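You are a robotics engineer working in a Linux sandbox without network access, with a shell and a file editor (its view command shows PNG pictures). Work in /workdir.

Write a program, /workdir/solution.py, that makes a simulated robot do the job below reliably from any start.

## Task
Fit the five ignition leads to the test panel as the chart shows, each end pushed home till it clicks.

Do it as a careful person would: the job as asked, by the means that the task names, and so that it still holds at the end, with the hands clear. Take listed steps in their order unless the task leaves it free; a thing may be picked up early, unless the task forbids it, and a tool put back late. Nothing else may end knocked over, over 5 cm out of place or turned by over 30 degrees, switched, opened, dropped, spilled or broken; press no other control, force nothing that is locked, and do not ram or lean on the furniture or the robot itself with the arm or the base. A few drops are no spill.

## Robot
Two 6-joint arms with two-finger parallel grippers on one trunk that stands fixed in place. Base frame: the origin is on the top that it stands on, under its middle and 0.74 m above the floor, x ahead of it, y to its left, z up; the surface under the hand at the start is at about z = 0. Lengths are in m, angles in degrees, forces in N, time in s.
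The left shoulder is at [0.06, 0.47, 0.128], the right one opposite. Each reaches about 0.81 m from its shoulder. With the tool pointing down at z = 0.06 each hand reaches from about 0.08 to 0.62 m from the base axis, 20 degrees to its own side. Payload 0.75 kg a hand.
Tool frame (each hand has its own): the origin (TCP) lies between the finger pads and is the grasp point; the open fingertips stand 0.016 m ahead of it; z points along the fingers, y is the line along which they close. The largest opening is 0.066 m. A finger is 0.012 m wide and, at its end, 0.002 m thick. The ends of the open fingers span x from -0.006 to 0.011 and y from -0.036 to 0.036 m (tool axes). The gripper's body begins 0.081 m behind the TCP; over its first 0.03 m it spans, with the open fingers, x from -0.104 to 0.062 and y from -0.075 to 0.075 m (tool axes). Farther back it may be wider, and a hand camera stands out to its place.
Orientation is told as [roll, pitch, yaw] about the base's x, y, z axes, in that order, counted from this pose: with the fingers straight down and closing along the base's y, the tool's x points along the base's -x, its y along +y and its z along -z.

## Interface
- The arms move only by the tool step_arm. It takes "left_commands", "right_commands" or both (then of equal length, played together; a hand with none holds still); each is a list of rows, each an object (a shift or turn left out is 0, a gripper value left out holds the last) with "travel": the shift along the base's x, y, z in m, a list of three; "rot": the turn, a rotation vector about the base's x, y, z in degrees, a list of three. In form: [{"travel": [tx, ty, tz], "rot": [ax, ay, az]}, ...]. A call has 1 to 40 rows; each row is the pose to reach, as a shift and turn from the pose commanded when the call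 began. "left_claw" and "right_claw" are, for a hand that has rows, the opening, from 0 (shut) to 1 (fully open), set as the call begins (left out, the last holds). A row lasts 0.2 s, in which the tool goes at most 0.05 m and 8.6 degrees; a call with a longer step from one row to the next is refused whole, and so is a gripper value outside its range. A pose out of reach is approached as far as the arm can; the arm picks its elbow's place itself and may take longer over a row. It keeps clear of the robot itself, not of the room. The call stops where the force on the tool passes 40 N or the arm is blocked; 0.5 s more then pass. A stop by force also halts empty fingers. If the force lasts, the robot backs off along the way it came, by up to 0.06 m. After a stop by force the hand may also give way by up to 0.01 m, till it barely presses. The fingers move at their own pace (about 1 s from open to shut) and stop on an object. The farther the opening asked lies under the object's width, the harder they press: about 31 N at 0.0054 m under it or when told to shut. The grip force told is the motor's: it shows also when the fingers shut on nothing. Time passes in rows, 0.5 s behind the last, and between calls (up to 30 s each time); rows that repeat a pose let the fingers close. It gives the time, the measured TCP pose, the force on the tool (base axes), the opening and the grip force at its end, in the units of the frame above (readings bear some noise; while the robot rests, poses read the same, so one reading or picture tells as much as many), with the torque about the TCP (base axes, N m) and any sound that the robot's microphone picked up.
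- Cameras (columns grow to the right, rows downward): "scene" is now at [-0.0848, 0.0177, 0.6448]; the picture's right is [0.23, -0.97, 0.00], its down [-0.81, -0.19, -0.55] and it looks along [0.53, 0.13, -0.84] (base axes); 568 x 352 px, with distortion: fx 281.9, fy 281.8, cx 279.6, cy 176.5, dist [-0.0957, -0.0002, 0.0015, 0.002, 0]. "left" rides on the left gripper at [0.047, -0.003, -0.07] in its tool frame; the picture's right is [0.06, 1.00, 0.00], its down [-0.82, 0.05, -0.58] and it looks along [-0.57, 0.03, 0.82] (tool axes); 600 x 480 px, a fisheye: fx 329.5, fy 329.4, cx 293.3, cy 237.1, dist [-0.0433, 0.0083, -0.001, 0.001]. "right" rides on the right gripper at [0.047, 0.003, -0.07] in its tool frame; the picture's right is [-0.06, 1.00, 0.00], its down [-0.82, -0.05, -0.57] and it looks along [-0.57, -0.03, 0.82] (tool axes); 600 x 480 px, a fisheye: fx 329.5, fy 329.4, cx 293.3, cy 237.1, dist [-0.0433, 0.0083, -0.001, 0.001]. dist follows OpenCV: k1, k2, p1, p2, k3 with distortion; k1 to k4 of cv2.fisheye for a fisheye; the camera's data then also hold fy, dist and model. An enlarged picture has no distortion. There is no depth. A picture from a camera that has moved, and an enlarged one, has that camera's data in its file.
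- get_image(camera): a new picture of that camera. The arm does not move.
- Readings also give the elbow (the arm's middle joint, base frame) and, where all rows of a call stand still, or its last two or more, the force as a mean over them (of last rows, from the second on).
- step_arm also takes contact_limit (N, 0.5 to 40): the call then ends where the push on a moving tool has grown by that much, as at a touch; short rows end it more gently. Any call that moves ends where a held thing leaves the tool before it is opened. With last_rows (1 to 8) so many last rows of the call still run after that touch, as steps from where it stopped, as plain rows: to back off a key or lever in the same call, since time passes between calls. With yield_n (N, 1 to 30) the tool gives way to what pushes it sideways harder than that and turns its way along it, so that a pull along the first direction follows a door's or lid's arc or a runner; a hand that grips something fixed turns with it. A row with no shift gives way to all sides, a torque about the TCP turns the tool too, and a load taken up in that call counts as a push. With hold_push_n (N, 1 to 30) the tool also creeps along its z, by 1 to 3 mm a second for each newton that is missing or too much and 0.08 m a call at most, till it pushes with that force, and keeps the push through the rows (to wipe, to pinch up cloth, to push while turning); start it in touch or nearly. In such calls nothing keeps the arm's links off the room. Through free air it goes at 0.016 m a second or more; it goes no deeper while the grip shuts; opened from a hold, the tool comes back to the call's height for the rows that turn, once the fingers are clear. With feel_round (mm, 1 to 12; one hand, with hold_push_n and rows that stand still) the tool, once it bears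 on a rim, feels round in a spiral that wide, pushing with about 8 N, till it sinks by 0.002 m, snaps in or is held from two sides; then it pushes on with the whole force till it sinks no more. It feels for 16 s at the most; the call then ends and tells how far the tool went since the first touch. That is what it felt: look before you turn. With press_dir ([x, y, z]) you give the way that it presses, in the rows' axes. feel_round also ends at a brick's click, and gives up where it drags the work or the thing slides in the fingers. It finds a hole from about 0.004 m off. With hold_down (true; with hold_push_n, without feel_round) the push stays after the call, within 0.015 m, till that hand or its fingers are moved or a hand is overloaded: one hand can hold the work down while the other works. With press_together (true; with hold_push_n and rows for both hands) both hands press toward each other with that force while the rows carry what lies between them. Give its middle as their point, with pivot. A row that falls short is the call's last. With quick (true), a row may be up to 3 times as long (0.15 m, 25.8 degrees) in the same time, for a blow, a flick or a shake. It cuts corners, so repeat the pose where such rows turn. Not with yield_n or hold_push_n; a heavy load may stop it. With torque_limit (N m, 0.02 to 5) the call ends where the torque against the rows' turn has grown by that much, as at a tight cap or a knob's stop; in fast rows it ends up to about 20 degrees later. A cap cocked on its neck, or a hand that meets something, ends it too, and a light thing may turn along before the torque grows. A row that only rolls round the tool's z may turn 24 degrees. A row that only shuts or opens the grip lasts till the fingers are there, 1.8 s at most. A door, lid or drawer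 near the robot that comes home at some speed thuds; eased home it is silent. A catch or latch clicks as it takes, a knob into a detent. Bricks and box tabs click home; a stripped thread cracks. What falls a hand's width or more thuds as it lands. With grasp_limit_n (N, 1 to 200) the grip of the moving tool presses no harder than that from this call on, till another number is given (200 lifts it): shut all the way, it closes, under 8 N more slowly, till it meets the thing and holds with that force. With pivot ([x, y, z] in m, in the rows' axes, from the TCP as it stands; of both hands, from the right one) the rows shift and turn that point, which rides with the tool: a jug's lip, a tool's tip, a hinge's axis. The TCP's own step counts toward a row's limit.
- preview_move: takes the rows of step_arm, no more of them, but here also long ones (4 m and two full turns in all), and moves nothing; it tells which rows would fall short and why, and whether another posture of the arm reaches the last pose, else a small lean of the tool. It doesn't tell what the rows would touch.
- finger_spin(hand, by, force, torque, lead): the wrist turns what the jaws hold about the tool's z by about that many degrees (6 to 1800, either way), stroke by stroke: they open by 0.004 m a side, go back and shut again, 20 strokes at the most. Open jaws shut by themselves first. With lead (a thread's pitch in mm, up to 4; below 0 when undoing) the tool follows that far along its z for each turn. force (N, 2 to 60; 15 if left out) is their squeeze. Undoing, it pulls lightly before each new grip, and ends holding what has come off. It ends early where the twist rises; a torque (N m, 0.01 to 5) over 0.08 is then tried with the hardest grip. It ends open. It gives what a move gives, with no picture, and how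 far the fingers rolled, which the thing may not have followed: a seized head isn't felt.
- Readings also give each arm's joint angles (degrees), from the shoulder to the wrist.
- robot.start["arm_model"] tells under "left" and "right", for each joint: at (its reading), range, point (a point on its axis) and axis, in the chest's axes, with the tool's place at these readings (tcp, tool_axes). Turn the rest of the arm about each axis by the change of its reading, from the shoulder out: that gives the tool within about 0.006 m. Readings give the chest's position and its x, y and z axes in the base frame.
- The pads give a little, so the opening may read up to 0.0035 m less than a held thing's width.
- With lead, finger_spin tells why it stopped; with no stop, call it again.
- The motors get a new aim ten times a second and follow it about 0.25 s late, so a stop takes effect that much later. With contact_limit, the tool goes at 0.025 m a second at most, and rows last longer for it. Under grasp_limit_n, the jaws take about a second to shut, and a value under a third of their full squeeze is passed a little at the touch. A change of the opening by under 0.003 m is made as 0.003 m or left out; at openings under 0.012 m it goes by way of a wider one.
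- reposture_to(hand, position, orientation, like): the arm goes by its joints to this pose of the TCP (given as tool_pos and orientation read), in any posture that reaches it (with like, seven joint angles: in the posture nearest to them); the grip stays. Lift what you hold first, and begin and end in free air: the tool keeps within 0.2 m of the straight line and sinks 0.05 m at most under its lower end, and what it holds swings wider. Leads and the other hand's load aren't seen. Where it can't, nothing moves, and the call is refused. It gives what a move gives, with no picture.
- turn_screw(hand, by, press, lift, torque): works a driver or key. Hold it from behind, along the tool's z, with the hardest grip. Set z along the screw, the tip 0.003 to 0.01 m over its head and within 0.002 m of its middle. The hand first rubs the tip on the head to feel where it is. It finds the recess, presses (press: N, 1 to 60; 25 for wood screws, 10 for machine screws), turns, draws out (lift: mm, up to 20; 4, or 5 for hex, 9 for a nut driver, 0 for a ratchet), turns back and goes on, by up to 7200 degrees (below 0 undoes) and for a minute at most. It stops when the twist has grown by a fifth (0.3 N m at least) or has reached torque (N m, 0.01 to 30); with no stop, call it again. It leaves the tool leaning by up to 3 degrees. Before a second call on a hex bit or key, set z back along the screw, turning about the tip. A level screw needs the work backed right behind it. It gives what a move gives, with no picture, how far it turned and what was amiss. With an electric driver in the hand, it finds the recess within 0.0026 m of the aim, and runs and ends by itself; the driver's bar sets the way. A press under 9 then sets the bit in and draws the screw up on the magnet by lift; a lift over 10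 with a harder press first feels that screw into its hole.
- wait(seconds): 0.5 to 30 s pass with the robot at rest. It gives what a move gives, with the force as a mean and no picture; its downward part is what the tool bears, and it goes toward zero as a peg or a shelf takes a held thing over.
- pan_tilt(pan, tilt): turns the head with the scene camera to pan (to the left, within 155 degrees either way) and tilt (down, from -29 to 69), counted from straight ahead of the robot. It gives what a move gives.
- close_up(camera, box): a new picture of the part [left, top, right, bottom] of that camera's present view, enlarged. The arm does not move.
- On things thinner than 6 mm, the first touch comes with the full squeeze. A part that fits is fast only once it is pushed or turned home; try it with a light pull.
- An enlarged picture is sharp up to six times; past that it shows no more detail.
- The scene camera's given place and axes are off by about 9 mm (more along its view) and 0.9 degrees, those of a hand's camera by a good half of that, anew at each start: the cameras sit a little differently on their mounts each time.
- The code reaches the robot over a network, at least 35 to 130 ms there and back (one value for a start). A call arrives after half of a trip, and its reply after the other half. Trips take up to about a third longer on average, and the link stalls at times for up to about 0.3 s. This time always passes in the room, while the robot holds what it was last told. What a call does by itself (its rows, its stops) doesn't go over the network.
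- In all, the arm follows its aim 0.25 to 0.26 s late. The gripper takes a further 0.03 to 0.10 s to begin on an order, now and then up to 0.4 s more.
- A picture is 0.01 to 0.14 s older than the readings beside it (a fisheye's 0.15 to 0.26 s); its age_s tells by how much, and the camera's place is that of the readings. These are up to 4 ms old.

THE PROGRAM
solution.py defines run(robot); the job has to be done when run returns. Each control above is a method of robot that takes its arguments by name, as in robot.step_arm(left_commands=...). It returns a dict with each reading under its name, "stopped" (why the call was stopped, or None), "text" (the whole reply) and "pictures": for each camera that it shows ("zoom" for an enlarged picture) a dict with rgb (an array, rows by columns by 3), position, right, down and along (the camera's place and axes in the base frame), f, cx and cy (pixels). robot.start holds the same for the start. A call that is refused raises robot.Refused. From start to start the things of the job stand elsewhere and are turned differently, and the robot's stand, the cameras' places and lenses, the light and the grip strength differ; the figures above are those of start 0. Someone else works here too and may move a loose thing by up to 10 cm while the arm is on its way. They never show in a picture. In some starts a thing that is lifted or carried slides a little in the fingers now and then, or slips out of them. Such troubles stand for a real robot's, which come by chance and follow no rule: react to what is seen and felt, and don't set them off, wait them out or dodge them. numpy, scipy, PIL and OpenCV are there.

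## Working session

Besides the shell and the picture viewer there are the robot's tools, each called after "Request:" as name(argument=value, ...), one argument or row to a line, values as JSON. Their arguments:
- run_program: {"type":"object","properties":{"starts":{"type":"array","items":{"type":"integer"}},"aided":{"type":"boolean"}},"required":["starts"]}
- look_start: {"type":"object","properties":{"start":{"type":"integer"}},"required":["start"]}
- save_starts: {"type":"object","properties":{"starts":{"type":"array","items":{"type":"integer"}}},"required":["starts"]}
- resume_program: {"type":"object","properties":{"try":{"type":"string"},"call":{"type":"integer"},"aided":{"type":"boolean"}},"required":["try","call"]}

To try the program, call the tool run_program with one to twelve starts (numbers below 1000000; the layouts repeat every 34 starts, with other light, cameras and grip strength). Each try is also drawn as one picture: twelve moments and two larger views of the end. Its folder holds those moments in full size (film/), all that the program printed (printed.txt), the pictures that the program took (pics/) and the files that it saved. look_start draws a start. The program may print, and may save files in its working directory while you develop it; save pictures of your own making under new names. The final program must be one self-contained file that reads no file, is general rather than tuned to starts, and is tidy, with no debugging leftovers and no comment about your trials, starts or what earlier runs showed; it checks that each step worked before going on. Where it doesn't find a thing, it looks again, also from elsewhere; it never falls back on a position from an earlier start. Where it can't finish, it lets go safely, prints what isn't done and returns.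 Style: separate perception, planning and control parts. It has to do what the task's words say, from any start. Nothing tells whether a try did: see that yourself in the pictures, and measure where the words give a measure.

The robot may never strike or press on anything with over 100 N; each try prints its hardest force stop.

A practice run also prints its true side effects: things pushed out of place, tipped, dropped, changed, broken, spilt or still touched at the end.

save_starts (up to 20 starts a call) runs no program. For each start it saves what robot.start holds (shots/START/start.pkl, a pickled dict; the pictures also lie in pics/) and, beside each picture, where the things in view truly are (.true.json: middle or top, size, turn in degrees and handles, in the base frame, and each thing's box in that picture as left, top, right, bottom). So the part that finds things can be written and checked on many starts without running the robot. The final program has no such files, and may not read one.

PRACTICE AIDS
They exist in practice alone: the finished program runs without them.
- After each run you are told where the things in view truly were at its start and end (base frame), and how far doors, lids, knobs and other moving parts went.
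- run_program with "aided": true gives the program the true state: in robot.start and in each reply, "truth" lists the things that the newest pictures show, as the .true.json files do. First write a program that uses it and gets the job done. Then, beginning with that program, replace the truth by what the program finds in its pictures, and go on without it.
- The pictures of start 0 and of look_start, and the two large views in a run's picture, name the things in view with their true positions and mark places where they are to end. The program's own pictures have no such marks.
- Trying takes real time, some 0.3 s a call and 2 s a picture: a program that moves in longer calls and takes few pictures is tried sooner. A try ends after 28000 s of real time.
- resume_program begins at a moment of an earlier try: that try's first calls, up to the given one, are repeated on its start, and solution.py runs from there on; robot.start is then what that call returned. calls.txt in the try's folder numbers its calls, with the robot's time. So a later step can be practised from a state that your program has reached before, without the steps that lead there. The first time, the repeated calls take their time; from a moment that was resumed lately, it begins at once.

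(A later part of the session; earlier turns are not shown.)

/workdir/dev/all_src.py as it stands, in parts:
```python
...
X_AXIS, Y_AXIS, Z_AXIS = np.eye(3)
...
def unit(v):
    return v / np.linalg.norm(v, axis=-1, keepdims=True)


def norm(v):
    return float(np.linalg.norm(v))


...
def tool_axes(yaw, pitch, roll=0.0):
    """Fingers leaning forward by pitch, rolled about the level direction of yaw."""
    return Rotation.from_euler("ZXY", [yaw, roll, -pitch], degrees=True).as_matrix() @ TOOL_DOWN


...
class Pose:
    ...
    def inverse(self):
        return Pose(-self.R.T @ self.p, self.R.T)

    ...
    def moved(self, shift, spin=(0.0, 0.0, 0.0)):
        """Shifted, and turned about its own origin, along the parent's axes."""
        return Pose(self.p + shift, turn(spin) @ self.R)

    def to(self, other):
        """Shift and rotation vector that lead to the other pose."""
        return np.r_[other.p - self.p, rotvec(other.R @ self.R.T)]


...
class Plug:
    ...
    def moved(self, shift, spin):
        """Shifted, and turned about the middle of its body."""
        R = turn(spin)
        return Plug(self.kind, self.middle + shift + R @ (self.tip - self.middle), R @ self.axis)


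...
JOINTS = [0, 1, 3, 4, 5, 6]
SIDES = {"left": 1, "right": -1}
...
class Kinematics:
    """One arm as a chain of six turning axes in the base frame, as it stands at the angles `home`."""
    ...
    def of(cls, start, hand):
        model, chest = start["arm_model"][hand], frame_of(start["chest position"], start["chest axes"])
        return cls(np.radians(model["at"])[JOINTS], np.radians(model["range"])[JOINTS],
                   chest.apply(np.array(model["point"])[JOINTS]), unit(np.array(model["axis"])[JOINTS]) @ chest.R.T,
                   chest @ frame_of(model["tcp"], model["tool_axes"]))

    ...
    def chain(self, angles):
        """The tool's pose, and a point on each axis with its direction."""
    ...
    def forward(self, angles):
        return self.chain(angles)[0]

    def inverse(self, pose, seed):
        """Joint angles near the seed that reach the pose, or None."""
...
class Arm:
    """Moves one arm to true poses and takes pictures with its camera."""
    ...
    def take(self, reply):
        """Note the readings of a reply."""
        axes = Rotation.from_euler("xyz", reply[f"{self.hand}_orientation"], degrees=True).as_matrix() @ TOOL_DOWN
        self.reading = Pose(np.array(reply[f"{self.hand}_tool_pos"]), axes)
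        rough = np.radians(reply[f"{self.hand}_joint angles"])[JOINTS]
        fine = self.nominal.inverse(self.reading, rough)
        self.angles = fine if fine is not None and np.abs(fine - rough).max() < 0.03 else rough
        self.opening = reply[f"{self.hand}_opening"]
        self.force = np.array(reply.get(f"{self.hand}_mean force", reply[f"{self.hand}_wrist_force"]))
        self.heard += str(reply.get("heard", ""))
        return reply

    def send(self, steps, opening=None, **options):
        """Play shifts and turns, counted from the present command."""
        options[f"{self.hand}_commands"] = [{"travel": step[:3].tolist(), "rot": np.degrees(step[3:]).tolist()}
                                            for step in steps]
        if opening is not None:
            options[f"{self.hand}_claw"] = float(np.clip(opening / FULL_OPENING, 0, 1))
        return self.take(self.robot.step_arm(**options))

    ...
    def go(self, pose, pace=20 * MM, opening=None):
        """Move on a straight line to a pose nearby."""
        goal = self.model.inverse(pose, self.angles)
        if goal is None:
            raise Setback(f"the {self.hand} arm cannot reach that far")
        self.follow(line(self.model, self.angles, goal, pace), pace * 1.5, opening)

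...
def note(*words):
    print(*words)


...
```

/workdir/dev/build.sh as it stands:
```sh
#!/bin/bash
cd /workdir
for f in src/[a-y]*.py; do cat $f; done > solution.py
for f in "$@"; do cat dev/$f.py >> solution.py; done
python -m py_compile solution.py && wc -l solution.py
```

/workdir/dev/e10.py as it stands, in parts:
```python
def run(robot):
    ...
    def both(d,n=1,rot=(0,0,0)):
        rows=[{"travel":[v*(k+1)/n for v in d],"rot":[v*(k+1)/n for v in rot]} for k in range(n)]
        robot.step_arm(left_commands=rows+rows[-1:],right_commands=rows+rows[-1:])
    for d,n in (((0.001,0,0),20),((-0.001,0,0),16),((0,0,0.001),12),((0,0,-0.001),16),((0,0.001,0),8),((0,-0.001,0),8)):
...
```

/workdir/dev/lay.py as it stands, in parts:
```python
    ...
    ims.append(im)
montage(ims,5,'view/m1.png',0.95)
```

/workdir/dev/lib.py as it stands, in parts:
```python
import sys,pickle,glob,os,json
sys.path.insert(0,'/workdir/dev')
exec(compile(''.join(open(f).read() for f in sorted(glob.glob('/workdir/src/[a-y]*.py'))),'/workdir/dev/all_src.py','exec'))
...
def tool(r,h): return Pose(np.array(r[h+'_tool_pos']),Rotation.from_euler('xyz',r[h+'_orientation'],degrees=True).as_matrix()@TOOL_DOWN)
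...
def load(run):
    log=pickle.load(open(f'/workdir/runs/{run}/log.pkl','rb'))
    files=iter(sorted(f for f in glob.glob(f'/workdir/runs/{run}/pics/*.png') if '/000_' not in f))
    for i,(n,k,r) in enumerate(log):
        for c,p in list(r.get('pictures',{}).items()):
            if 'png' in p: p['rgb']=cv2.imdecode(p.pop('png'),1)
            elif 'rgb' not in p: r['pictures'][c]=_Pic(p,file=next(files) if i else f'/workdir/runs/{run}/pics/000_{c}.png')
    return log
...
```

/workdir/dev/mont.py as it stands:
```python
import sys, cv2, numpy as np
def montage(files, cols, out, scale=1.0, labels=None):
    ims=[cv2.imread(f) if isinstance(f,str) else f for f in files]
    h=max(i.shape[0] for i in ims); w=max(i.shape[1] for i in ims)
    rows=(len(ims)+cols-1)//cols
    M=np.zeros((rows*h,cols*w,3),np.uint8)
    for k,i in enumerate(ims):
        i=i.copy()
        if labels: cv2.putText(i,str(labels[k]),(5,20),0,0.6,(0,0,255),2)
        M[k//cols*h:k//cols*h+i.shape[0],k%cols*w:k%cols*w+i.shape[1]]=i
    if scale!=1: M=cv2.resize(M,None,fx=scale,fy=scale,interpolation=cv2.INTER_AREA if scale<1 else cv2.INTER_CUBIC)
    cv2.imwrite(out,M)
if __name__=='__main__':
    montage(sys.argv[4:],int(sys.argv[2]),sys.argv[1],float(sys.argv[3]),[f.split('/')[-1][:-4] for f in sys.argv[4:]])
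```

```bash
cd /workdir && cat > dev/s4.py <<'E'
import sys; sys.path.insert(0,'/workdir/dev')
from lib import *
run,h=sys.argv[1],sys.argv[2]
log=load(run); K=Kinematics.of(log[0][2],h); cmd=None; U=[];Q=[];F=[];E=[]
for i in range(2,len(log)):
    n,k,r=log[i]
    T=tool(r,h); q=K.inverse(T,np.radians(r[h+'_joint angles'])[JOINTS])
    if cmd is None: cmd=T; u=q
    elif n=='step_arm' and h+'_commands' in k:
        row=k[h+'_commands'][-1]; cmd=cmd.moved(row['travel'],np.radians(row['rot'])); u=K.inverse(cmd,q)
    U.append(u);Q.append(q);F.append(r[h+'_wrist_force']);E.append(cmd.to(T))
U,Q,F,E=map(np.array,(U,Q,F,E))
U=np.degrees(U-U[0]);Q0=Q[0];Q=np.degrees(Q-Q[0])
def plot(series,title,w=560,hh=200):
    im=np.full((hh,w,3),255,np.uint8); lo=min(s.min() for s in series); hi=max(s.max() for s in series)
    for s,c in zip(series,((0,0,255),(0,160,0),(255,0,0))):
        p=np.c_[np.linspace(5,w-5,len(s)),hh-8-(s-lo)/(hi-lo)*(hh-30)].astype(np.int32); cv2.polylines(im,[p],False,c,1,cv2.LINE_AA)
        for a in p: cv2.circle(im,tuple(int(b) for b in a),2,c,-1)
    cv2.putText(im,f'{title} {lo:.2f}..{hi:.2f}',(5,14),0,0.5,(0,0,0)); return im
ims=[plot([U[:,j],Q[:,j]],f'j{j+1}') for j in range(6)]+[plot(list(E[:,:3].T*1000),'xyz err'),plot(list(F.T),'F')]
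cv2.imwrite('view/m1.png',np.vstack([np.hstack(ims[i:i+2]) for i in range(0,8,2)])); print(np.degrees(Q0))
E
python dev/s4.py 015_start4 left
```

```text
[ 74.47  -0.89 108.34 -27.27  67.69  83.34]
```

View /workdir/view/m1.png

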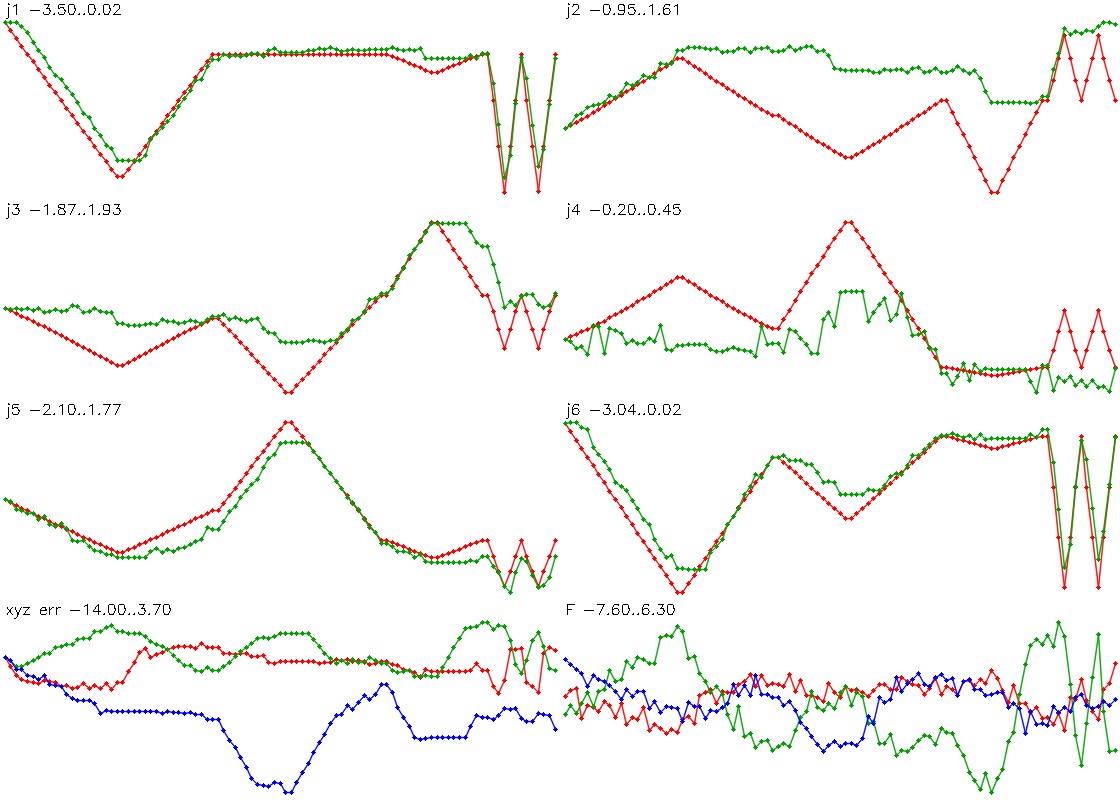

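```bash
cd /workdir && cat > dev/e11.py <<'E'

def run(robot):
    if robot.start['clock']>1:
        a=Arm(robot,'left'); K=a.nominal; u=a.angles.copy()
        def to(v):
            nonlocal u
            A=K.forward(u); steps=[A.to(K.forward(u+(v-u)*k/3)) for k in (1,2,3,3,3,3,3,3)]; a.send(steps); u=v
        base=u.copy()
        for j,amp in enumerate((-5,1.5,1.5,2,1.5,5)):
            for s in (0.5,1,0.5,0,-0.5,-1,-0.5,0):
                v=base.copy(); v[j]+=np.radians(amp*s); to(v)
        return
    arms={h:Arm(robot,h) for h in SIDES}
    for a in arms.values():
        a.go(Pose(np.array([0.33 if a.side>0 else 0.27,0.11*a.side,0.21]),tool_axes(0,26)))
    U={h:a.angles.copy() for h,a in arms.items()}
    def both(d,n=1):
        k={}
        for h,a in arms.items():
            A=a.nominal.forward(U[h]); st=[A.to(a.nominal.forward(U[h]+np.radians(d)*(i+1)/n)) for i in range(n)]; U[h]=U[h]+np.radians(d)
            k[h+'_commands']=[{"travel":s[:3].tolist(),"rot":np.degrees(s[3:]).tolist()} for s in st+st[-1:]]
        robot.step_arm(**k)
    d=np.array([-1,1,-1,1,-1,-1.0])
    for s,n,m in ((0.15,20,1),(-0.15,26,1),(0.5,8,5),(-0.5,8,5),(0.5,8,1),(-0.5,8,1)):
        for _ in range(n): both(d*s,m)
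E
dev/build.sh e11 logproxy
```

```text
1683 solution.py
```

Request:
run_program(
  starts=[0],
)

```text
start 0: the program ran to its end; ended at 94 s after 80 calls; force stops 0; side effects: none; picture: runs/016_start0/film.png
truly, at the start (base frame, m): orange plug lead middle [0.218, 0.046, 0.003]; orange tower plug middle [0.3, 0.136, 0.008], turned -52.0 degrees; spark plug boot middle [0.326, 0.103, 0.009], turned -52.0 degrees; orange plug lead middle [0.237, 0.258, 0.003]; orange tower plug middle [0.358, 0.281, 0.008], turned -89.0 degrees; spark plug boot middle [0.359, 0.239, 0.009], turned -89.0 degrees; orange plug lead middle [0.298, 0.442, 0.003]; orange tower plug middle [0.417, 0.413, 0.008], turned -113.0 degrees; spark plug boot middle [0.401, 0.375, 0.009], turned -113.0 degrees; orange plug lead middle [0.413, -0.412, 0.003]; orange tower plug middle [0.535, -0.426, 0.008], turned -106.0 degrees; spark plug boot middle [0.524, -0.466, 0.009], turned -106.0 degrees; grey coil lead middle [0.226, -0.186, 0.003]; grey tower plug middle [0.346, -0.175, 0.008], turned -95.0 degrees; grey tower plug middle [0.343, -0.217, 0.008], turned -95.0 degrees
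truly, at the end (base frame, m): orange plug lead middle [0.218, 0.046, 0.003]; orange tower plug middle [0.3, 0.136, 0.008], turned -52.0 degrees; spark plug boot middle [0.326, 0.103, 0.009], turned -52.0 degrees; orange plug lead middle [0.237, 0.258, 0.003]; orange tower plug middle [0.358, 0.281, 0.008], turned -89.0 degrees; spark plug boot middle [0.359, 0.239, 0.009], turned -89.0 degrees; orange plug lead middle [0.298, 0.442, 0.003]; orange tower plug middle [0.417, 0.413, 0.008], turned -113.0 degrees; spark plug boot middle [0.401, 0.375, 0.009], turned -113.0 degrees; orange plug lead middle [0.413, -0.412, 0.003]; orange tower plug middle [0.535, -0.426, 0.008], turned -106.0 degrees; spark plug boot middle [0.524, -0.466, 0.009], turned -106.0 degrees; grey coil lead middle [0.226, -0.186, 0.003]; grey tower plug middle [0.346, -0.175, 0.008], turned -95.0 degrees; grey tower plug middle [0.343, -0.217, 0.008], turned -95.0 degrees
real 70 s, in calls 70 s, cpu 1 s
```

Request:
resume_program(
  try="014_start4",
  call=55,
)

```text
start 4: the program ran to its end; ended at 99 s after 0 calls; force stops 0; side effects: ign lead0 b is still touched; picture: runs/017_start4/film.png
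truly, at the start (base frame, m): orange plug lead middle [0.175, 0.183, 0.004]; orange tower plug middle [0.279, 0.245, 0.013], turned -70.0 degrees; spark plug boot middle [0.296, 0.211, 0.009], turned -68.0 degrees; orange plug lead middle [0.288, 0.27, 0.003]; orange tower plug middle [0.41, 0.281, 0.008], turned -94.0 degrees; spark plug boot middle [0.407, 0.241, 0.009], turned -95.0 degrees; orange plug lead middle [0.283, 0.463, 0.003]; orange tower plug middle [0.405, 0.452, 0.008], turned -105.0 degrees; spark plug boot middle [0.394, 0.412, 0.009], turned -105.0 degrees; orange plug lead middle [0.226, -0.292, 0.003]; orange tower plug middle [0.336, -0.347, 0.008], turned -126.0 degrees; spark plug boot middle [0.311, -0.381, 0.009], turned -126.0 degrees; grey coil lead middle [0.141, -0.18, 0.003]; grey tower plug middle [0.262, -0.189, 0.008], turned -104.0 degrees; grey tower plug middle [0.251, -0.229, 0.008], turned -104.0 degrees
truly, at the end (base frame, m): orange plug lead middle [0.236, 0.114, 0.022]; orange tower plug middle [0.277, 0.249, 0.013], turned -31.0 degrees; spark plug boot middle [0.377, 0.094, 0.062], turned -91.0 degrees; orange plug lead middle [0.288, 0.27, 0.003]; orange tower plug middle [0.41, 0.281, 0.008], turned -94.0 degrees; spark plug boot middle [0.407, 0.241, 0.009], turned -94.0 degrees; orange plug lead middle [0.283, 0.463, 0.003]; orange tower plug middle [0.405, 0.452, 0.008], turned -105.0 degrees; spark plug boot middle [0.394, 0.412, 0.009], turned -105.0 degrees; orange plug lead middle [0.226, -0.292, 0.003]; orange tower plug middle [0.336, -0.347, 0.008], turned -126.0 degrees; spark plug boot middle [0.311, -0.381, 0.009], turned -126.0 degrees; grey coil lead middle [0.141, -0.18, 0.003]; grey tower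 plug middle [0.262, -0.189, 0.008], turned -104.0 degrees; grey tower plug middle [0.251, -0.229, 0.008], turned -104.0 degrees; short shaft middle [0.32, -0.717, 0.046], turned -90.0 degrees
Traceback (most recent call last):
  File "solution.py", line 1679, in run
    try: _run(_P)
         ~~~~^^^^
  File "solution.py", line 1633, in run
    a=Arm(robot,'left'); K=a.nominal; u=a.angles.copy()
  File "solution.py", line 1223, in __init__
    self.lens = View(robot.start["pictures"][hand])
                     ~~~~~~~~~~~~~~~~~~~~~~~^^^^^^
KeyError: 'left'

real 0 s, in calls 0 s, cpu 0 s
```

```bash
cd /workdir && sed -i "s/        a=Arm(robot,'left'); K=a.nominal/        robot.start['pictures']=robot.get_image(camera='left')['pictures']; a=Arm(robot,'left'); K=a.nominal/" dev/e11.py && dev/build.sh e11 logproxy && python dev/s4.py 016_start0 left && cp view/m1.png view/m2.png && python dev/s4.py 016_start0 right
```

```text
1683 solution.py
[ 63.29   8.94  86.67 -23.95  73.78  67.09]
[ 71.44   4.3   92.63 -25.42  75.96  75.64]
```

Request:
resume_program(
  try="014_start4",
  call=55,
)

```text
start 4: the program ran to its end; ended at 206 s after 49 calls; force stops 0; side effects: ign lead0 b is still touched; picture: runs/018_start4/film.png
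truly, at the start (base frame, m): orange plug lead middle [0.175, 0.183, 0.004]; orange tower plug middle [0.279, 0.245, 0.013], turned -70.0 degrees; spark plug boot middle [0.296, 0.211, 0.009], turned -68.0 degrees; orange plug lead middle [0.288, 0.27, 0.003]; orange tower plug middle [0.41, 0.281, 0.008], turned -94.0 degrees; spark plug boot middle [0.407, 0.241, 0.009], turned -95.0 degrees; orange plug lead middle [0.283, 0.463, 0.003]; orange tower plug middle [0.405, 0.452, 0.008], turned -105.0 degrees; spark plug boot middle [0.394, 0.412, 0.009], turned -105.0 degrees; orange plug lead middle [0.226, -0.292, 0.003]; orange tower plug middle [0.336, -0.347, 0.008], turned -126.0 degrees; spark plug boot middle [0.311, -0.381, 0.009], turned -126.0 degrees; grey coil lead middle [0.141, -0.18, 0.003]; grey tower plug middle [0.262, -0.189, 0.008], turned -104.0 degrees; grey tower plug middle [0.251, -0.229, 0.008], turned -104.0 degrees
truly, at the end (base frame, m): orange plug lead middle [0.237, 0.113, 0.021]; orange tower plug middle [0.277, 0.249, 0.013], turned -31.0 degrees; spark plug boot middle [0.378, 0.093, 0.062], turned -91.0 degrees; orange plug lead middle [0.288, 0.27, 0.003]; orange tower plug middle [0.41, 0.281, 0.008], turned -94.0 degrees; spark plug boot middle [0.407, 0.241, 0.009], turned -94.0 degrees; orange plug lead middle [0.283, 0.463, 0.003]; orange tower plug middle [0.405, 0.452, 0.008], turned -105.0 degrees; spark plug boot middle [0.394, 0.412, 0.009], turned -105.0 degrees; orange plug lead middle [0.226, -0.292, 0.003]; orange tower plug middle [0.336, -0.347, 0.008], turned -126.0 degrees; spark plug boot middle [0.311, -0.381, 0.009], turned -126.0 degrees; grey coil lead middle [0.141, -0.18, 0.003]; grey tower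 plug middle [0.262, -0.189, 0.008], turned -104.0 degrees; grey tower plug middle [0.251, -0.229, 0.008], turned -104.0 degrees; short shaft middle [0.32, -0.717, 0.046], turned -90.0 degrees
real 126 s, in calls 126 s, cpu 1 s
```

View /workdir/view/m2.png

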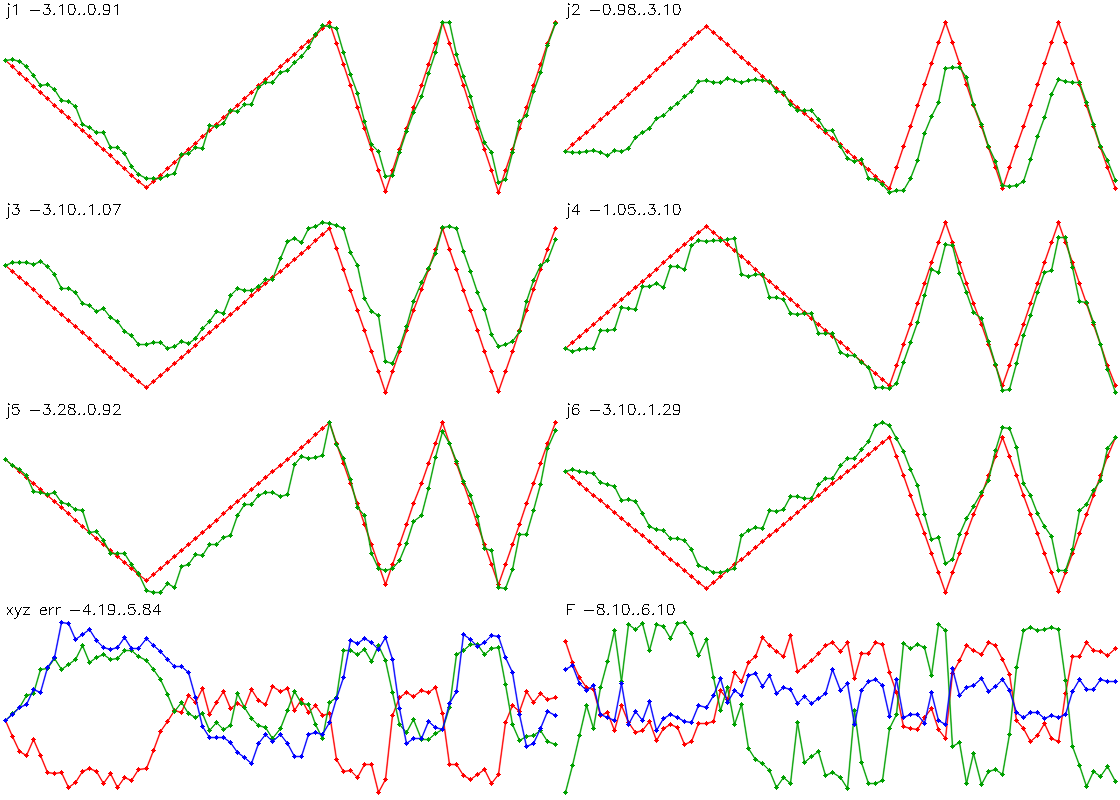

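```bash
cd /workdir && cat > dev/s5.py <<'E'
import sys; sys.path.insert(0,'/workdir/dev')
from lib import *
log=pickle.load(open('runs/018_start4/log.pkl','rb')); h='left'; K=Kinematics.of(log[0][2],h); cmd=None; R=[]
for i,(n,k,r) in enumerate(log):
    if i and n!='step_arm': continue
    T=tool(r,h); q=K.inverse(T,np.radians(r[h+'_joint angles'])[JOINTS])
    if cmd is None: cmd=T0=T; u=q0=q
    else: row=k[h+'_commands'][-1]; cmd=cmd.moved(row['travel'],np.radians(row['rot'])); u=K.inverse(cmd,q)
    _,P,A=K.chain(q); J=np.c_[np.cross(A,T.p-P),A].T
    F=np.array(r.get(h+'_mean force',r[h+'_wrist_force'])); w=np.r_[F,r[h+'_ft_torque']]
    R.append(np.r_[u-q,J.T@w]); d=T0.to(T)
    print(i,'lag',np.degrees(u-q),'tau',J.T@w,'d',np.r_[d[:3]*1000,np.degrees(d[3:])],'F',F,r.get('heard',''))
R=np.array(R)
for j in range(6):
    s=R[1+8*j:9+8*j]; p=np.polyfit(s[:,j],s[:,6+j],1); p2=np.polyfit(R[:,j],R[:,6+j],1); print(j,'K %.0f %.0f'%(-p[0],-p2[0]),'rms %.2f'%np.std(np.polyval(p,s[:,j])-s[:,6+j]))
E
python dev/s5.py | cut -c1-200
```

```text
0 lag [0. 0. 0. 0. 0. 0.] tau [ 6.06  1.61  1.04  2.23 -0.36  0.26] d [0. 0. 0. 0. 0. 0.] F [-11.31  -7.15  -2.95] snap
2 lag [-2.48 -0.   -0.02  0.    0.02  0.01] tau [ 7.4  -0.04  1.36  2.48  0.22  0.09] d [ 0.1  0.1 -0.1  0.   0.   0. ] F [-16.58  -4.34   1.05] 
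3 lag [-4.83  0.01  0.08 -0.49  0.05  0.21] tau [ 0.11 -0.23  0.21  0.07  0.13  0.03] d [ 0.2  -0.1   0.1  -0.27  0.31  0.18] F [-1.1  1.   0.4] 
4 lag [-2.45  0.01  0.05 -0.17  0.03 -0.29] tau [-2.99  1.63  1.4  -0.47  0.75  0.17] d [ 0.1  -0.2   0.2  -0.27  0.1   0.38] F [ 4.35  3.79 -3.1 ] 
5 lag [-0.17 -0.09  0.07  0.49 -0.11 -0.82] tau [-5.76  0.83  2.45 -1.01  1.91  0.29] d [ 0.1  -0.4   0.1  -0.01 -0.3   0.4 ] F [ 5.53 11.33 -1.16] 
6 lag [ 2.16 -0.45  0.7   0.55 -1.01 -0.93] tau [-8.16  0.24  3.52 -1.64  3.15  0.36] d [-0.1  -0.9   0.1   0.54 -0.21  0.65] F [ 6.38 17.85  0.68] 
7 lag [ 4.52 -0.71  1.01  0.69 -1.46 -1.03] tau [-0.21 -0.84 -0.04 -0.22  0.27 -0.03] d [-0.3  -1.3  -0.4   0.91 -0.22  0.71] F [-0.8  1.8  1.8] 
8 lag [ 2.17 -0.7   1.08  0.27 -1.55 -0.8 ] tau [ 2.23 -0.05  1.58  0.78  0.71 -0.07] d [-0.2  -0.9  -0.4   0.82  0.08  0.87] F [-7.58  2.45  0.54] 
9 lag [ 0.06 -0.71  1.35 -0.9  -1.67 -0.31] tau [ 5.01 -0.89  2.25  1.69  1.21 -0.09] d [ 0.1  -0.7  -0.3   0.38  0.9   1.36] F [-15.29   2.9    2.89] 
10 lag [-0.01 -0.07  1.49 -0.82 -1.89 -0.59] tau [ 5.09 -2.69  0.83  1.68  1.1   0.05] d [ 0.   -0.8  -0.5   0.47  0.9   1.6 ] F [-15.11   1.77   6.96] 
11 lag [-0.03  0.58  1.56 -0.77 -1.93 -1.01] tau [ 5.36 -6.47 -0.01  1.6   1.83  0.11] d [ 0.1  -1.   -0.9   0.37  0.9   1.96] F [-19.42   6.26  15.3 ] 
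12 lag [-0.06 -0.26  1.71 -0.73 -2.12 -1.14] tau [ 5.15 -3.84  0.13  1.67  1.09  0.07] d [ 0.2  -1.1  -0.9   0.46  0.9   2.1 ] F [-15.31   1.81   9.5 ] 
13 lag [-0.05 -0.99  1.69 -0.73 -2.13 -1.13] tau [ 5.09 -1.65  0.77  1.79  0.68  0.05] d [ 0.2  -1.   -0.8   0.46  0.9   2.1 ] F [-13.37  -0.36   4.56] 
14 lag [ 0.07 -1.72  1.73 -1.04 -2.14 -0.46] tau [ 5.22  0.2   1.62  1.81  0.37 -0.06] d [ 0.3  -0.8  -0.8   0.56  1.09  1.74] F [-12.62  -1.15   0.04] 
15 lag [ 0.12 -2.47  1.78 -1.19 -2.2  -0.31] tau [ 5.31  1.62  1.64  1.88  0.   -0.06] d [ 0.4  -0.7  -0.7   0.56  1.19  1.74] F [-10.68  -4.13  -2.92] 
16 lag [ 0.12 -1.73  1.78 -1.19 -2.18 -0.49] tau [ 5.43  0.36  0.85  1.83 -0.01 -0.04] d [ 0.4  -0.8  -0.7   0.47  1.2   1.9 ] F [-10.97  -4.3   -0.09] 
17 lag [ 0.1  -0.92  1.64 -1.08 -1.96 -0.78] tau [ 5.02 -1.94  0.58  1.73  0.61  0.07] d [ 0.4  -0.9  -0.8   0.28  1.1   2.02] F [-13.26  -0.21   4.96] 
18 lag [ 0.11 -0.82  2.17 -0.99 -1.68 -0.77] tau [ 5.52 -3.42 -1.72  1.55 -0.53  0.09] d [ 0.4  -0.7  -0.9   0.19  1.    1.88] F [-11.19  -4.32   7.22] 
19 lag [ 0.09 -0.69  2.65 -0.77 -1.31 -0.97] tau [ 5.67 -4.07 -3.27  1.38 -1.31  0.11] d [ 0.4  -0.7  -0.9   0.01  0.8   1.8 ] F [-8.98 -7.69  8.13] 
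20 lag [ 0.09 -0.66  1.88 -0.78 -1.31 -0.95] tau [ 5.36 -1.19 -0.4   1.78 -0.38  0.08] d [ 0.4  -0.6  -0.8   0.01  0.8   1.8 ] F [-10.51  -4.74   2.79] 
21 lag [ 0.08 -0.89  1.58 -0.95 -1.93 -0.7 ] tau [ 4.95  0.64  3.05  1.97  1.18 -0.06] d [ 0.5  -0.7  -0.7   0.37  1.    1.86] F [-14.71   2.34  -0.34] 
22 lag [ 0.2  -1.03  1.19 -1.32 -2.34 -0.49] tau [4.53 1.39 4.38 2.24 1.98 0.06] d [ 0.9  -0.6  -0.5   0.47  1.3   2.1 ] F [-16.03   4.79  -1.2 ] 
23 lag [ 0.26 -1.1   0.63 -1.59 -2.46 -0.89] tau [4.95 2.04 6.66 2.64 3.16 0.04] d [ 1.   -1.   -0.4   0.18  1.5   2.68] F [-20.98   9.76  -1.93] 
24 lag [ 0.23 -1.19  1.49 -1.57 -2.51 -1.19] tau [5.26 0.99 3.43 2.49 1.57 0.17] d [ 1.1  -1.4  -0.5   0.09  1.5   2.94] F [-15.88   1.76  -0.33] 
25 lag [ 0.21 -1.12  2.01 -1.32 -2.24 -1.23] tau [ 6.38 -2.8  -0.73  1.96  0.01  0.13] d [ 1.2  -1.2  -0.8   0.09  1.3   2.74] F [-14.12  -3.95   6.54] 
26 lag [ 0.22 -1.1   1.98 -0.34 -2.19 -1.12] tau [ 5.21 -2.43  0.03  1.47  0.42 -0.02] d [ 1.2  -1.2  -0.8   0.09  1.3   2.64] F [-12.99  -0.98   5.81] 
27 lag [ 0.44 -1.03  1.97  0.03 -2.04 -0.62] tau [ 5.06 -3.11 -1.42  1.1  -0.19 -0.08] d [ 1.3  -1.1  -0.8  -0.18  1.7   2.62] F [-10.34  -3.76   6.98] 
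28 lag [ 0.44 -1.03  1.97 -0.97 -2.04 -0.62] tau [ 5.21 -2.39 -0.02  1.51  0.36 -0.02] d [ 1.3  -1.1  -0.8  -0.18  1.7   2.62] F [-12.79  -1.17   5.65] 
29 lag [ 0.45 -1.04  1.99 -1.97 -2.04 -0.6 ] tau [ 5.84 -0.78  1.24  2.26  0.5   0.13] d [ 1.4  -1.1  -0.8  -0.18  1.7   2.62] F [-14.5   -1.4    2.38] 
30 lag [ 0.21 -1.11  1.94 -2.2  -2.16 -0.85] tau [6.06 0.1  2.38 2.58 0.87 0.15] d [ 1.4  -1.   -0.9   0.28  1.2   2.32] F [-16.24   0.02   0.77] 
31 lag [-0.02 -1.06  1.75 -2.46 -2.16 -1.08] tau [6.55 0.34 2.45 2.76 0.86 0.12] d [ 1.2  -0.7  -0.8   0.64  0.69  1.99] F [-16.85  -0.93   0.58] 
32 lag [-0.03 -1.1   1.8  -1.44 -2.21 -1.2 ] tau [ 6.19 -3.16 -0.29  2.03  0.5   0.17] d [ 1.2  -0.8  -0.9   0.64  0.7   2.09] F [-15.4   -1.96   7.76] 
33 lag [-0.   -1.08  1.76 -0.46 -2.14 -1.07] tau [ 5.24 -2.91  0.64  1.6   0.89  0.01] d [ 1.3  -0.7  -0.9   0.64  0.69  1.99] F [-15.26   1.77   6.97] 
34 lag [ 0.01 -1.05  1.73 -0.48 -1.36 -0.96] tau [ 4.95 -1.36 -0.26  1.57 -0.26  0.07] d [ 1.3  -0.7  -0.8   0.65  0.69  1.89] F [-10.41  -3.4    2.95] 
35 lag [ 0.07 -1.08  1.93 -0.74 -0.93 -0.33] tau [ 5.5  -0.33 -0.94  1.52 -1.27 -0.15] d [ 1.3  -0.4  -0.4   0.92  0.89  1.61] F [-7.85 -7.49  0.05] 
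36 lag [ 0.07 -1.09  1.98 -0.72 -1.77 -0.23] tau [ 5.27  0.23  0.79  1.66 -0.05 -0.12] d [ 1.4  -0.3  -0.3   1.02  0.89  1.55] F [-10.63  -3.87   0.05] 
37 lag [ 0.09 -1.1   1.94 -0.74 -2.35 -0.86] tau [ 5.76 -1.48  0.48  1.8   0.4  -0.01] d [ 1.5  -0.6  -0.5   0.65  0.9   2.08] F [-13.6   -2.27   4.04] 
38 lag [ 0.14 -0.99  1.7  -0.83 -2.64 -1.16] tau [ 5.47 -3.44  0.48  1.64  1.23  0.04] d [ 1.5  -0.9  -0.7   0.19  0.9   2.28] F [-16.14   1.55   8.8 ] 
39 lag [ 0.24 -0.97  1.73 -1.14 -3.34 -1.07] tau [ 5.22 -3.35  1.97  1.79  2.18  0.05] d [ 1.5 -1.  -0.7  0.   1.1  2.4] F [-18.91   5.91   9.18] 
40 lag [ 0.25 -0.98  1.75 -1.14 -2.59 -1.05] tau [ 5.5  -3.01  0.6   1.66  1.13 -0.01] d [ 1.6 -1.  -0.7  0.   1.1  2.4] F [-15.65   1.09   7.86] 
41 lag [ 0.24 -1.    1.78 -1.13 -1.92 -0.97] tau [ 5.2  -0.99  1.56  1.98  0.71  0.02] d [ 1.6  -0.9  -0.7   0.09  1.1   2.34] F [-14.27   0.9    2.76] 
42 lag [ 0.23 -0.99  1.76 -1.1  -1.9   1.05] tau [ 5.45 -0.38  1.38  1.84  0.52 -0.16] d [ 1.6  -0.9  -0.7  -0.09  1.1   2.76] F [-13.05  -1.19   1.79] 
43 lag [ 0.25 -1.    1.82 -1.19 -1.89  2.16] tau [ 5.34  0.89  2.37  1.68  0.49 -0.48] d [ 1.7  -1.2  -0.5  -0.75  1.19  4.08] F [-12.6    0.    -1.19] 
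44 lag [ 0.24 -1.02  1.85 -1.17 -1.94 -0.45] tau [ 5.73 -0.88  0.49  1.79  0.01 -0.12] d [ 1.7  -1.2  -0.5  -0.75  1.19  4.18] F [-12.36  -2.95   2.34] 
45 lag [ 0.28 -0.99  1.83 -1.23 -1.99 -1.59] tau [ 5.06 -1.25  0.63  1.85  0.27  0.15] d [ 1.7  -0.8  -0.5  -0.19  1.2   3.02] F [-12.55  -1.27   2.98] 
46 lag [ 0.29 -1.01  1.83 -1.16 -1.99 -2.57] tau [ 5.18 -1.61  0.66  1.94  0.51  0.25] d [ 1.9  -0.7  -0.6   0.47  1.1   1.6 ] F [-13.59  -0.92   4.01] 
47 lag [ 0.29 -1.03  1.86 -1.16 -2.09 -4.33] tau [ 5.76 -3.45 -1.3   2.14  0.12  0.51] d [ 1.9  -0.5  -0.6   0.84  1.09  0.96] F [-13.32  -4.34   8.18] 
48 lag [ 0.29 -1.03  1.86 -1.16 -2.09 -1.83] tau [ 5.53 -2.81 -0.64  1.86  0.28  0.25] d [ 1.9  -0.5  -0.6   0.84  1.09  0.96] F [-13.02  -3.12   6.89] 
49 lag [ 0.3  -1.01  1.83 -1.15 -2.02 -0.16] tau [ 5.58 -0.49  0.9   1.95  0.28 -0.  ] d [ 2.   -0.5  -0.6   0.47  1.1   1.7 ] F [-12.64  -2.69   1.86] 
0 K 21 12 rms 4.79
1 K 143 42 rms 0.58
2 K 310 70 rms 0.67
3 K 35 58 rms 0.12
4 K 76 18 rms 0.25
5 K 8 8 rms 0.07
```

```bash
cd /workdir && python - <<'E'
import pickle
log=pickle.load(open('runs/018_start4/log.pkl','rb'))
for i in (2,3,4,6,7,8):
    r=log[i][2]; print(i,r['stopped'],r['clock'],r['left_wrist_force'],r.get('left_mean force'),r['left_ft_torque'],[l for l in r['text'].split('\n') if not l.startswith(('left_','right_','chest','head','clock','left j'))])
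E
```

```text
2 None 101.6 [-16.3, -3.9, 1.3] [-16.58, -4.34, 1.05] [0.16, 0.12, 0.16] []
3 stopped in row 4 (left hand): the arm was blocked; the commanded pose is now the measured one 103.1 [-1.1, 1.0, 0.4] None [-0.09, -0.07, 0.0] ['stops so far: 1', 'stopped in row 4 (left hand): the arm was blocked; the commanded pose is now the measured one']
4 None 105.3 [2.9, 3.7, -3.6] [4.35, 3.79, -3.1] [0.06, 0.07, 0.21] ['stops so far: 1']
6 None 109.8 [6.8, 18.9, 0.8] [6.38, 17.85, 0.68] [-0.04, -0.12, 0.38] ['stops so far: 1']
7 stopped in row 4 (left hand): the arm was blocked; the commanded pose is now the measured one 111.1 [-0.8, 1.8, 1.8] None [-0.01, -0.16, -0.03] ['stops so far: 2', 'stopped in row 4 (left hand): the arm was blocked; the commanded pose is now the measured one']
8 None 113.4 [-7.2, 3.5, 0.5] [-7.58, 2.45, 0.54] [-0.06, -0.13, -0.1] ['stops so far: 2']
```

```bash
cd /workdir && cat > dev/e12.py <<'E'

def run(robot):
    robot.start['pictures']=robot.get_image(camera='left')['pictures']; a=Arm(robot,'left'); K=a.nominal; u=a.angles.copy()
    KJ=np.array([62,200,240,45,120,8.0])
    def to(v,n=2,**k):
        nonlocal u
        A=K.forward(u); steps=[A.to(K.forward(u+(v-u)*min(i+1,n)/n)) for i in range(n+4)]; r=a.send(steps,**k); u=a.angles.copy() if r['stopped'] else v
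        return r
    to(u+np.radians([-5,0,0,0,0,0]),3)
    for k in ({},{'yield_n':30},{'contact_limit':40},{'quick':True}):
        q=a.angles.copy(); T,P,A=K.chain(q); tip=T.p+0.03*X_AXIS
        for F in range(10,33,2):
            v=q+np.cross(A,tip-P)@(F*X_AXIS)/KJ
            r=to(v,**k); d=T.to(a.reading)
            note(k,F,'lag',np.degrees(v-a.angles),round(norm(K.forward(v).p-a.reading.p)*1000),'d',np.r_[d[:3]*1000,np.degrees(d[3:])],a.force,(r['stopped'] or '')[:60])
            if r['stopped']: break
        else: to(q,6)
E
dev/build.sh e12 logproxy
```

```text
1675 solution.py
```

Request:
resume_program(
  try="014_start4",
  call=55,
)

```text
start 4: the program ran to its end; ended at 153 s after 30 calls; force stops 0; side effects: ign lead0 b is still touched; picture: runs/019_start4/film.png
truly, at the start (base frame, m): orange plug lead middle [0.175, 0.183, 0.004]; orange tower plug middle [0.279, 0.245, 0.013], turned -70.0 degrees; spark plug boot middle [0.296, 0.211, 0.009], turned -68.0 degrees; orange plug lead middle [0.288, 0.27, 0.003]; orange tower plug middle [0.41, 0.281, 0.008], turned -94.0 degrees; spark plug boot middle [0.407, 0.241, 0.009], turned -95.0 degrees; orange plug lead middle [0.283, 0.463, 0.003]; orange tower plug middle [0.405, 0.452, 0.008], turned -105.0 degrees; spark plug boot middle [0.394, 0.412, 0.009], turned -105.0 degrees; orange plug lead middle [0.226, -0.292, 0.003]; orange tower plug middle [0.336, -0.347, 0.008], turned -126.0 degrees; spark plug boot middle [0.311, -0.381, 0.009], turned -126.0 degrees; grey coil lead middle [0.141, -0.18, 0.003]; grey tower plug middle [0.262, -0.189, 0.008], turned -104.0 degrees; grey tower plug middle [0.251, -0.229, 0.008], turned -104.0 degrees
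truly, at the end (base frame, m): orange plug lead middle [0.237, 0.113, 0.022]; orange tower plug middle [0.277, 0.249, 0.013], turned -31.0 degrees; spark plug boot middle [0.378, 0.093, 0.062], turned -91.0 degrees; orange plug lead middle [0.288, 0.27, 0.003]; orange tower plug middle [0.41, 0.281, 0.008], turned -94.0 degrees; spark plug boot middle [0.407, 0.241, 0.009], turned -94.0 degrees; orange plug lead middle [0.283, 0.463, 0.003]; orange tower plug middle [0.405, 0.452, 0.008], turned -105.0 degrees; spark plug boot middle [0.394, 0.412, 0.009], turned -105.0 degrees; orange plug lead middle [0.226, -0.292, 0.003]; orange tower plug middle [0.336, -0.347, 0.008], turned -126.0 degrees; spark plug boot middle [0.311, -0.381, 0.009], turned -126.0 degrees; grey coil lead middle [0.141, -0.18, 0.003]; grey tower plug middle [0.262, -0.189, 0.008], turned -104.0 degrees; grey tower plug middle [0.251, -0.229, 0.008], turned -104.0 degrees; short shaft middle [0.32, -0.717, 0.046], turned -90.0 degrees
real 62 s, in calls 62 s, cpu 1 s
```

```bash
cd /workdir && cat runs/019_start4/notes.txt
```

```text
[3] {} 10 lag [-3.5 -0.  -0.5 -1.6 -0.1 -0.3] 33 d [ 0.   0.1 -0.1 -0.1 -0.1  0.2] [-11.7  -0.6  -1.7] 
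[4] {} 12 lag [-4.2 -0.1 -0.6 -1.9 -0.2 -0.3] 40 d [ 0.   0.1 -0.1 -0.1 -0.1  0.2] [-13.3   0.8  -1.7] 
[5] {} 14 lag [-4.9 -0.1 -0.6 -2.2 -0.3 -0.4] 47 d [ 0.   0.1 -0.1 -0.1 -0.1  0.3] [-15.8  -1.3  -0.9] 
[6] {} 16 lag [-5.6 -0.1 -0.7 -2.6 -0.3 -0.6] 54 d [ 0.1  0.1 -0.1 -0.2 -0.1  0.4] [-17.6  -3.5  -1.4] 
[7] {} 18 lag [-6.3 -0.1 -0.8 -3.  -0.3 -0.5] 60 d [ 0.2  0.1 -0.1 -0.2 -0.1  0.3] [-20.2   0.5  -2.9] 
[8] {} 20 lag [-7.  -0.2 -0.8 -3.3 -0.5 -0.5] 67 d [ 0.3  0.2 -0.1 -0.1 -0.1  0.4] [-21.2  -2.1  -3.9] 
[9] {} 22 lag [-7.7 -0.1 -0.9 -3.7 -0.5 -0.4] 74 d [ 0.3 -0.   0.2 -0.2 -0.1  0.3] [-22.2  -0.7  -4. ] stopped in row 4 (left hand): the arm was blocked; the comma
[10] {'yield_n': 30} 10 lag [-3.5 -0.1 -0.3 -1.6 -0.3 -0.2] 33 d [ 0.2 -0.2 -0.1 -0.  -0.1  0.1] [-11.7  -0.5  -1.8] 
[11] {'yield_n': 30} 12 lag [-4.2 -0.2 -0.4 -1.9 -0.3 -0.2] 40 d [ 0.2 -0.2 -0.2 -0.  -0.1  0.1] [-13.2   0.4  -2.4] 
[12] {'yield_n': 30} 14 lag [-4.9 -0.2 -0.5 -2.2 -0.3 -0.2] 47 d [ 0.2 -0.2 -0.2 -0.  -0.1  0.1] [-16.4  -0.7  -2. ] 
[13] {'yield_n': 30} 16 lag [-5.6 -0.2 -0.6 -2.6 -0.4 -0.4] 54 d [ 0.3 -0.2 -0.2 -0.1 -0.1  0.3] [-17.3  -3.3  -1.9] 
[14] {'yield_n': 30} 18 lag [-6.3 -0.2 -0.7 -2.9 -0.4 -0.4] 60 d [ 0.3 -0.2 -0.2 -0.1 -0.1  0.3] [-19.2  -0.2  -1.9] 
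[15] {'yield_n': 30} 20 lag [-7.  -0.2 -0.7 -3.3 -0.4 -0.4] 67 d [ 0.5 -0.1 -0.2 -0.1 -0.1  0.3] [-22.5  -1.6  -4. ] 
[16] {'yield_n': 30} 22 lag [-7.7 -0.2 -0.7 -3.7 -0.6 -0.4] 74 d [ 0.5 -0.3  0.1 -0.1 -0.1  0.3] [-22.6  -0.   -3.5] stopped in row 4 (left hand): the arm was blocked; the comma
[17] {'contact_limit': 40} 10 lag [-3.5 -0.1 -0.4 -1.6 -0.2 -0.3] 34 d [ 0.   0.1 -0.1 -0.  -0.1  0.1] [-11.2  -1.1  -2.6] 
[18] {'contact_limit': 40} 12 lag [-4.2 -0.1 -0.5 -1.9 -0.3 -0.3] 40 d [ 0.   0.1 -0.1 -0.  -0.1  0.1] [-12.3  -0.9  -2.4] 
[19] {'contact_limit': 40} 14 lag [-4.9 -0.1 -0.6 -2.2 -0.3 -0.2] 47 d [ 0.1  0.1 -0.2 -0.  -0.1  0.1] [-15.3  -2.3  -1.4] 
[20] {'contact_limit': 40} 16 lag [-5.6 -0.1 -0.7 -2.6 -0.3 -0.3] 54 d [ 0.1  0.1 -0.2 -0.1 -0.1  0.2] [-18.4  -1.9  -1.8] 
[21] {'contact_limit': 40} 18 lag [-6.3 -0.1 -0.8 -2.9 -0.3 -0.3] 60 d [ 0.2  0.1 -0.2 -0.1 -0.1  0.2] [-19.4  -0.6  -2. ] 
[22] {'contact_limit': 40} 20 lag [-7.  -0.1 -0.9 -3.3 -0.3 -0.3] 67 d [ 0.1  0.4 -0.2 -0.1 -0.1  0.2] [-21.5  -0.5  -3.4] 
[23] {'contact_limit': 40} 22 lag [-7.7 -0.1 -1.  -3.6 -0.4 -0.3] 74 d [ 0.2  0.3  0.1 -0.1 -0.1  0.2] [-23.2   1.2  -4.7] stopped in row 4 (left hand): the arm was blocked; the comma
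[24] {'quick': True} 10 lag [-3.5 -0.1 -0.4 -1.5 -0.2 -0.3] 34 d [ 0.  -0.  -0.1 -0.  -0.1  0.1] [-12.2  -0.3  -1.9] 
[25] {'quick': True} 12 lag [-4.2 -0.1 -0.5 -1.9 -0.3 -0.3] 40 d [ 0.   0.1 -0.2 -0.  -0.1  0.1] [-12.9  -0.7  -2. ] 
[26] {'quick': True} 14 lag [-4.9 -0.1 -0.7 -2.2 -0.2 -0.3] 47 d [ 0.   0.1 -0.2 -0.1 -0.1  0.2] [-16.2  -2.   -1.2] 
[27] {'quick': True} 16 lag [-5.6 -0.1 -0.7 -2.6 -0.3 -0.5] 54 d [ 0.   0.1 -0.2 -0.1 -0.1  0.3] [-19.2  -1.6  -0.9] 
[28] {'quick': True} 18 lag [-6.3 -0.1 -0.8 -2.9 -0.4 -0.4] 60 d [ 0.1  0.1 -0.2 -0.1 -0.1  0.3] [-20.5  -0.7  -0.8] 
[29] {'quick': True} 20 lag [-7.  -0.2 -0.8 -3.2 -0.5 -0.5] 67 d [ 0.1  0.1 -0.2 -0.1 -0.1  0.4] [-23.9  -2.1  -0.4] 
[30] {'quick': True} 22 lag [-7.7 -0.2 -0.9 -3.6 -0.5 -0.6] 74 d [ 0.1 -0.2 -0.  -0.2 -0.1  0.4] [-26.3  -0.4  -3.3] stopped in row 6 (left hand): the arm was blocked; the comma
```

```bash
cd /workdir && cat > dev/e13.py <<'E'

def run(robot):
    robot.start['pictures']=robot.get_image(camera='left')['pictures']; a=Arm(robot,'left'); K=a.nominal; u=a.angles.copy()
    KJ=np.array([68,200,240,45,120,8.0])
    def to(v,n=2,**k):
        nonlocal u
        A=K.forward(u); steps=[A.to(K.forward(u+(v-u)*min(i+1,n)/n)) for i in range(n+4)]; r=a.send(steps,**k); u=a.angles.copy() if r['stopped'] else v
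        return r
    to(u+np.radians([-5,0,0,0,0,0]),3)
    q=a.angles.copy(); T,P,A=K.chain(q); tip=T.p+0.03*X_AXIS
    def aim(F): return q+np.cross(A,tip-P)@(F*X_AXIS)/KJ
    def show(w,r):
        d=T.to(a.reading); note(w,'d',np.r_[d[:3]*1000,np.degrees(d[3:])],a.force,r['left_wrist_force'],r['left_ft_torque'],r['clock'],(r['stopped'] or '')[:60],[l[:150] for l in r['text'].split('\n') if not l.startswith(('left_','right_','chest','head','clock','left j','stop'))])
    show(16,to(aim(16),4))
    before=16
    for F in (22,26,30,34):
        step=K.forward(aim(before)).to(K.forward(aim(F))); d=unit(step[:3]); rows=[np.r_[0,0,0,step[3:]*min(1,(i+1)/8)] for i in range(15)]
        show((F,d),a.send(rows,hold_push_n=float(F*d[0]),press_dir=d.tolist())); before=F
    show('wait',a.take(robot.wait(seconds=1)))
    show('plain',a.send([np.zeros(6)]*4))
    show('plain',a.send([np.zeros(6)]*4))
    u=a.angles.copy()
    show(16,to(aim(16),4)); before=16
    for F in (22,26,30,34):
        step=K.forward(aim(before)).to(K.forward(aim(F))); d=unit(step[:3]); rows=[step*min(1,(i+1)/2) for i in range(5)]
        show(('rows',F,d),a.send(rows,hold_push_n=float(F*d[0]),press_dir=d.tolist())); before=F
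    u=aim(34); show('back',to(aim(0),4))
E
dev/build.sh e13 logproxy
```

```text
1685 solution.py
```

Request:
resume_program(
  try="014_start4",
  call=55,
)

```text
start 4: the program ran to its end; ended at 133 s after 16 calls; force stops 0; side effects: ign lead0 b is still touched; picture: runs/020_start4/film.png
truly, at the start (base frame, m): orange plug lead middle [0.175, 0.183, 0.004]; orange tower plug middle [0.279, 0.245, 0.013], turned -70.0 degrees; spark plug boot middle [0.296, 0.211, 0.009], turned -68.0 degrees; orange plug lead middle [0.288, 0.27, 0.003]; orange tower plug middle [0.41, 0.281, 0.008], turned -94.0 degrees; spark plug boot middle [0.407, 0.241, 0.009], turned -95.0 degrees; orange plug lead middle [0.283, 0.463, 0.003]; orange tower plug middle [0.405, 0.452, 0.008], turned -105.0 degrees; spark plug boot middle [0.394, 0.412, 0.009], turned -105.0 degrees; orange plug lead middle [0.226, -0.292, 0.003]; orange tower plug middle [0.336, -0.347, 0.008], turned -126.0 degrees; spark plug boot middle [0.311, -0.381, 0.009], turned -126.0 degrees; grey coil lead middle [0.141, -0.18, 0.003]; grey tower plug middle [0.262, -0.189, 0.008], turned -104.0 degrees; grey tower plug middle [0.251, -0.229, 0.008], turned -104.0 degrees
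truly, at the end (base frame, m): orange plug lead middle [0.236, 0.113, 0.023]; orange tower plug middle [0.277, 0.249, 0.013], turned -31.0 degrees; spark plug boot middle [0.377, 0.093, 0.062], turned -91.0 degrees; orange plug lead middle [0.288, 0.27, 0.003]; orange tower plug middle [0.41, 0.281, 0.008], turned -94.0 degrees; spark plug boot middle [0.407, 0.241, 0.009], turned -94.0 degrees; orange plug lead middle [0.283, 0.463, 0.003]; orange tower plug middle [0.405, 0.452, 0.008], turned -105.0 degrees; spark plug boot middle [0.394, 0.412, 0.009], turned -105.0 degrees; orange plug lead middle [0.226, -0.292, 0.003]; orange tower plug middle [0.336, -0.347, 0.008], turned -126.0 degrees; spark plug boot middle [0.311, -0.381, 0.009], turned -126.0 degrees; grey coil lead middle [0.141, -0.18, 0.003]; grey tower plug middle [0.262, -0.189, 0.008], turned -104.0 degrees; grey tower plug middle [0.251, -0.229, 0.008], turned -104.0 degrees; short shaft middle [0.32, -0.717, 0.046], turned -90.0 degrees
real 49 s, in calls 49 s, cpu 1 s
```

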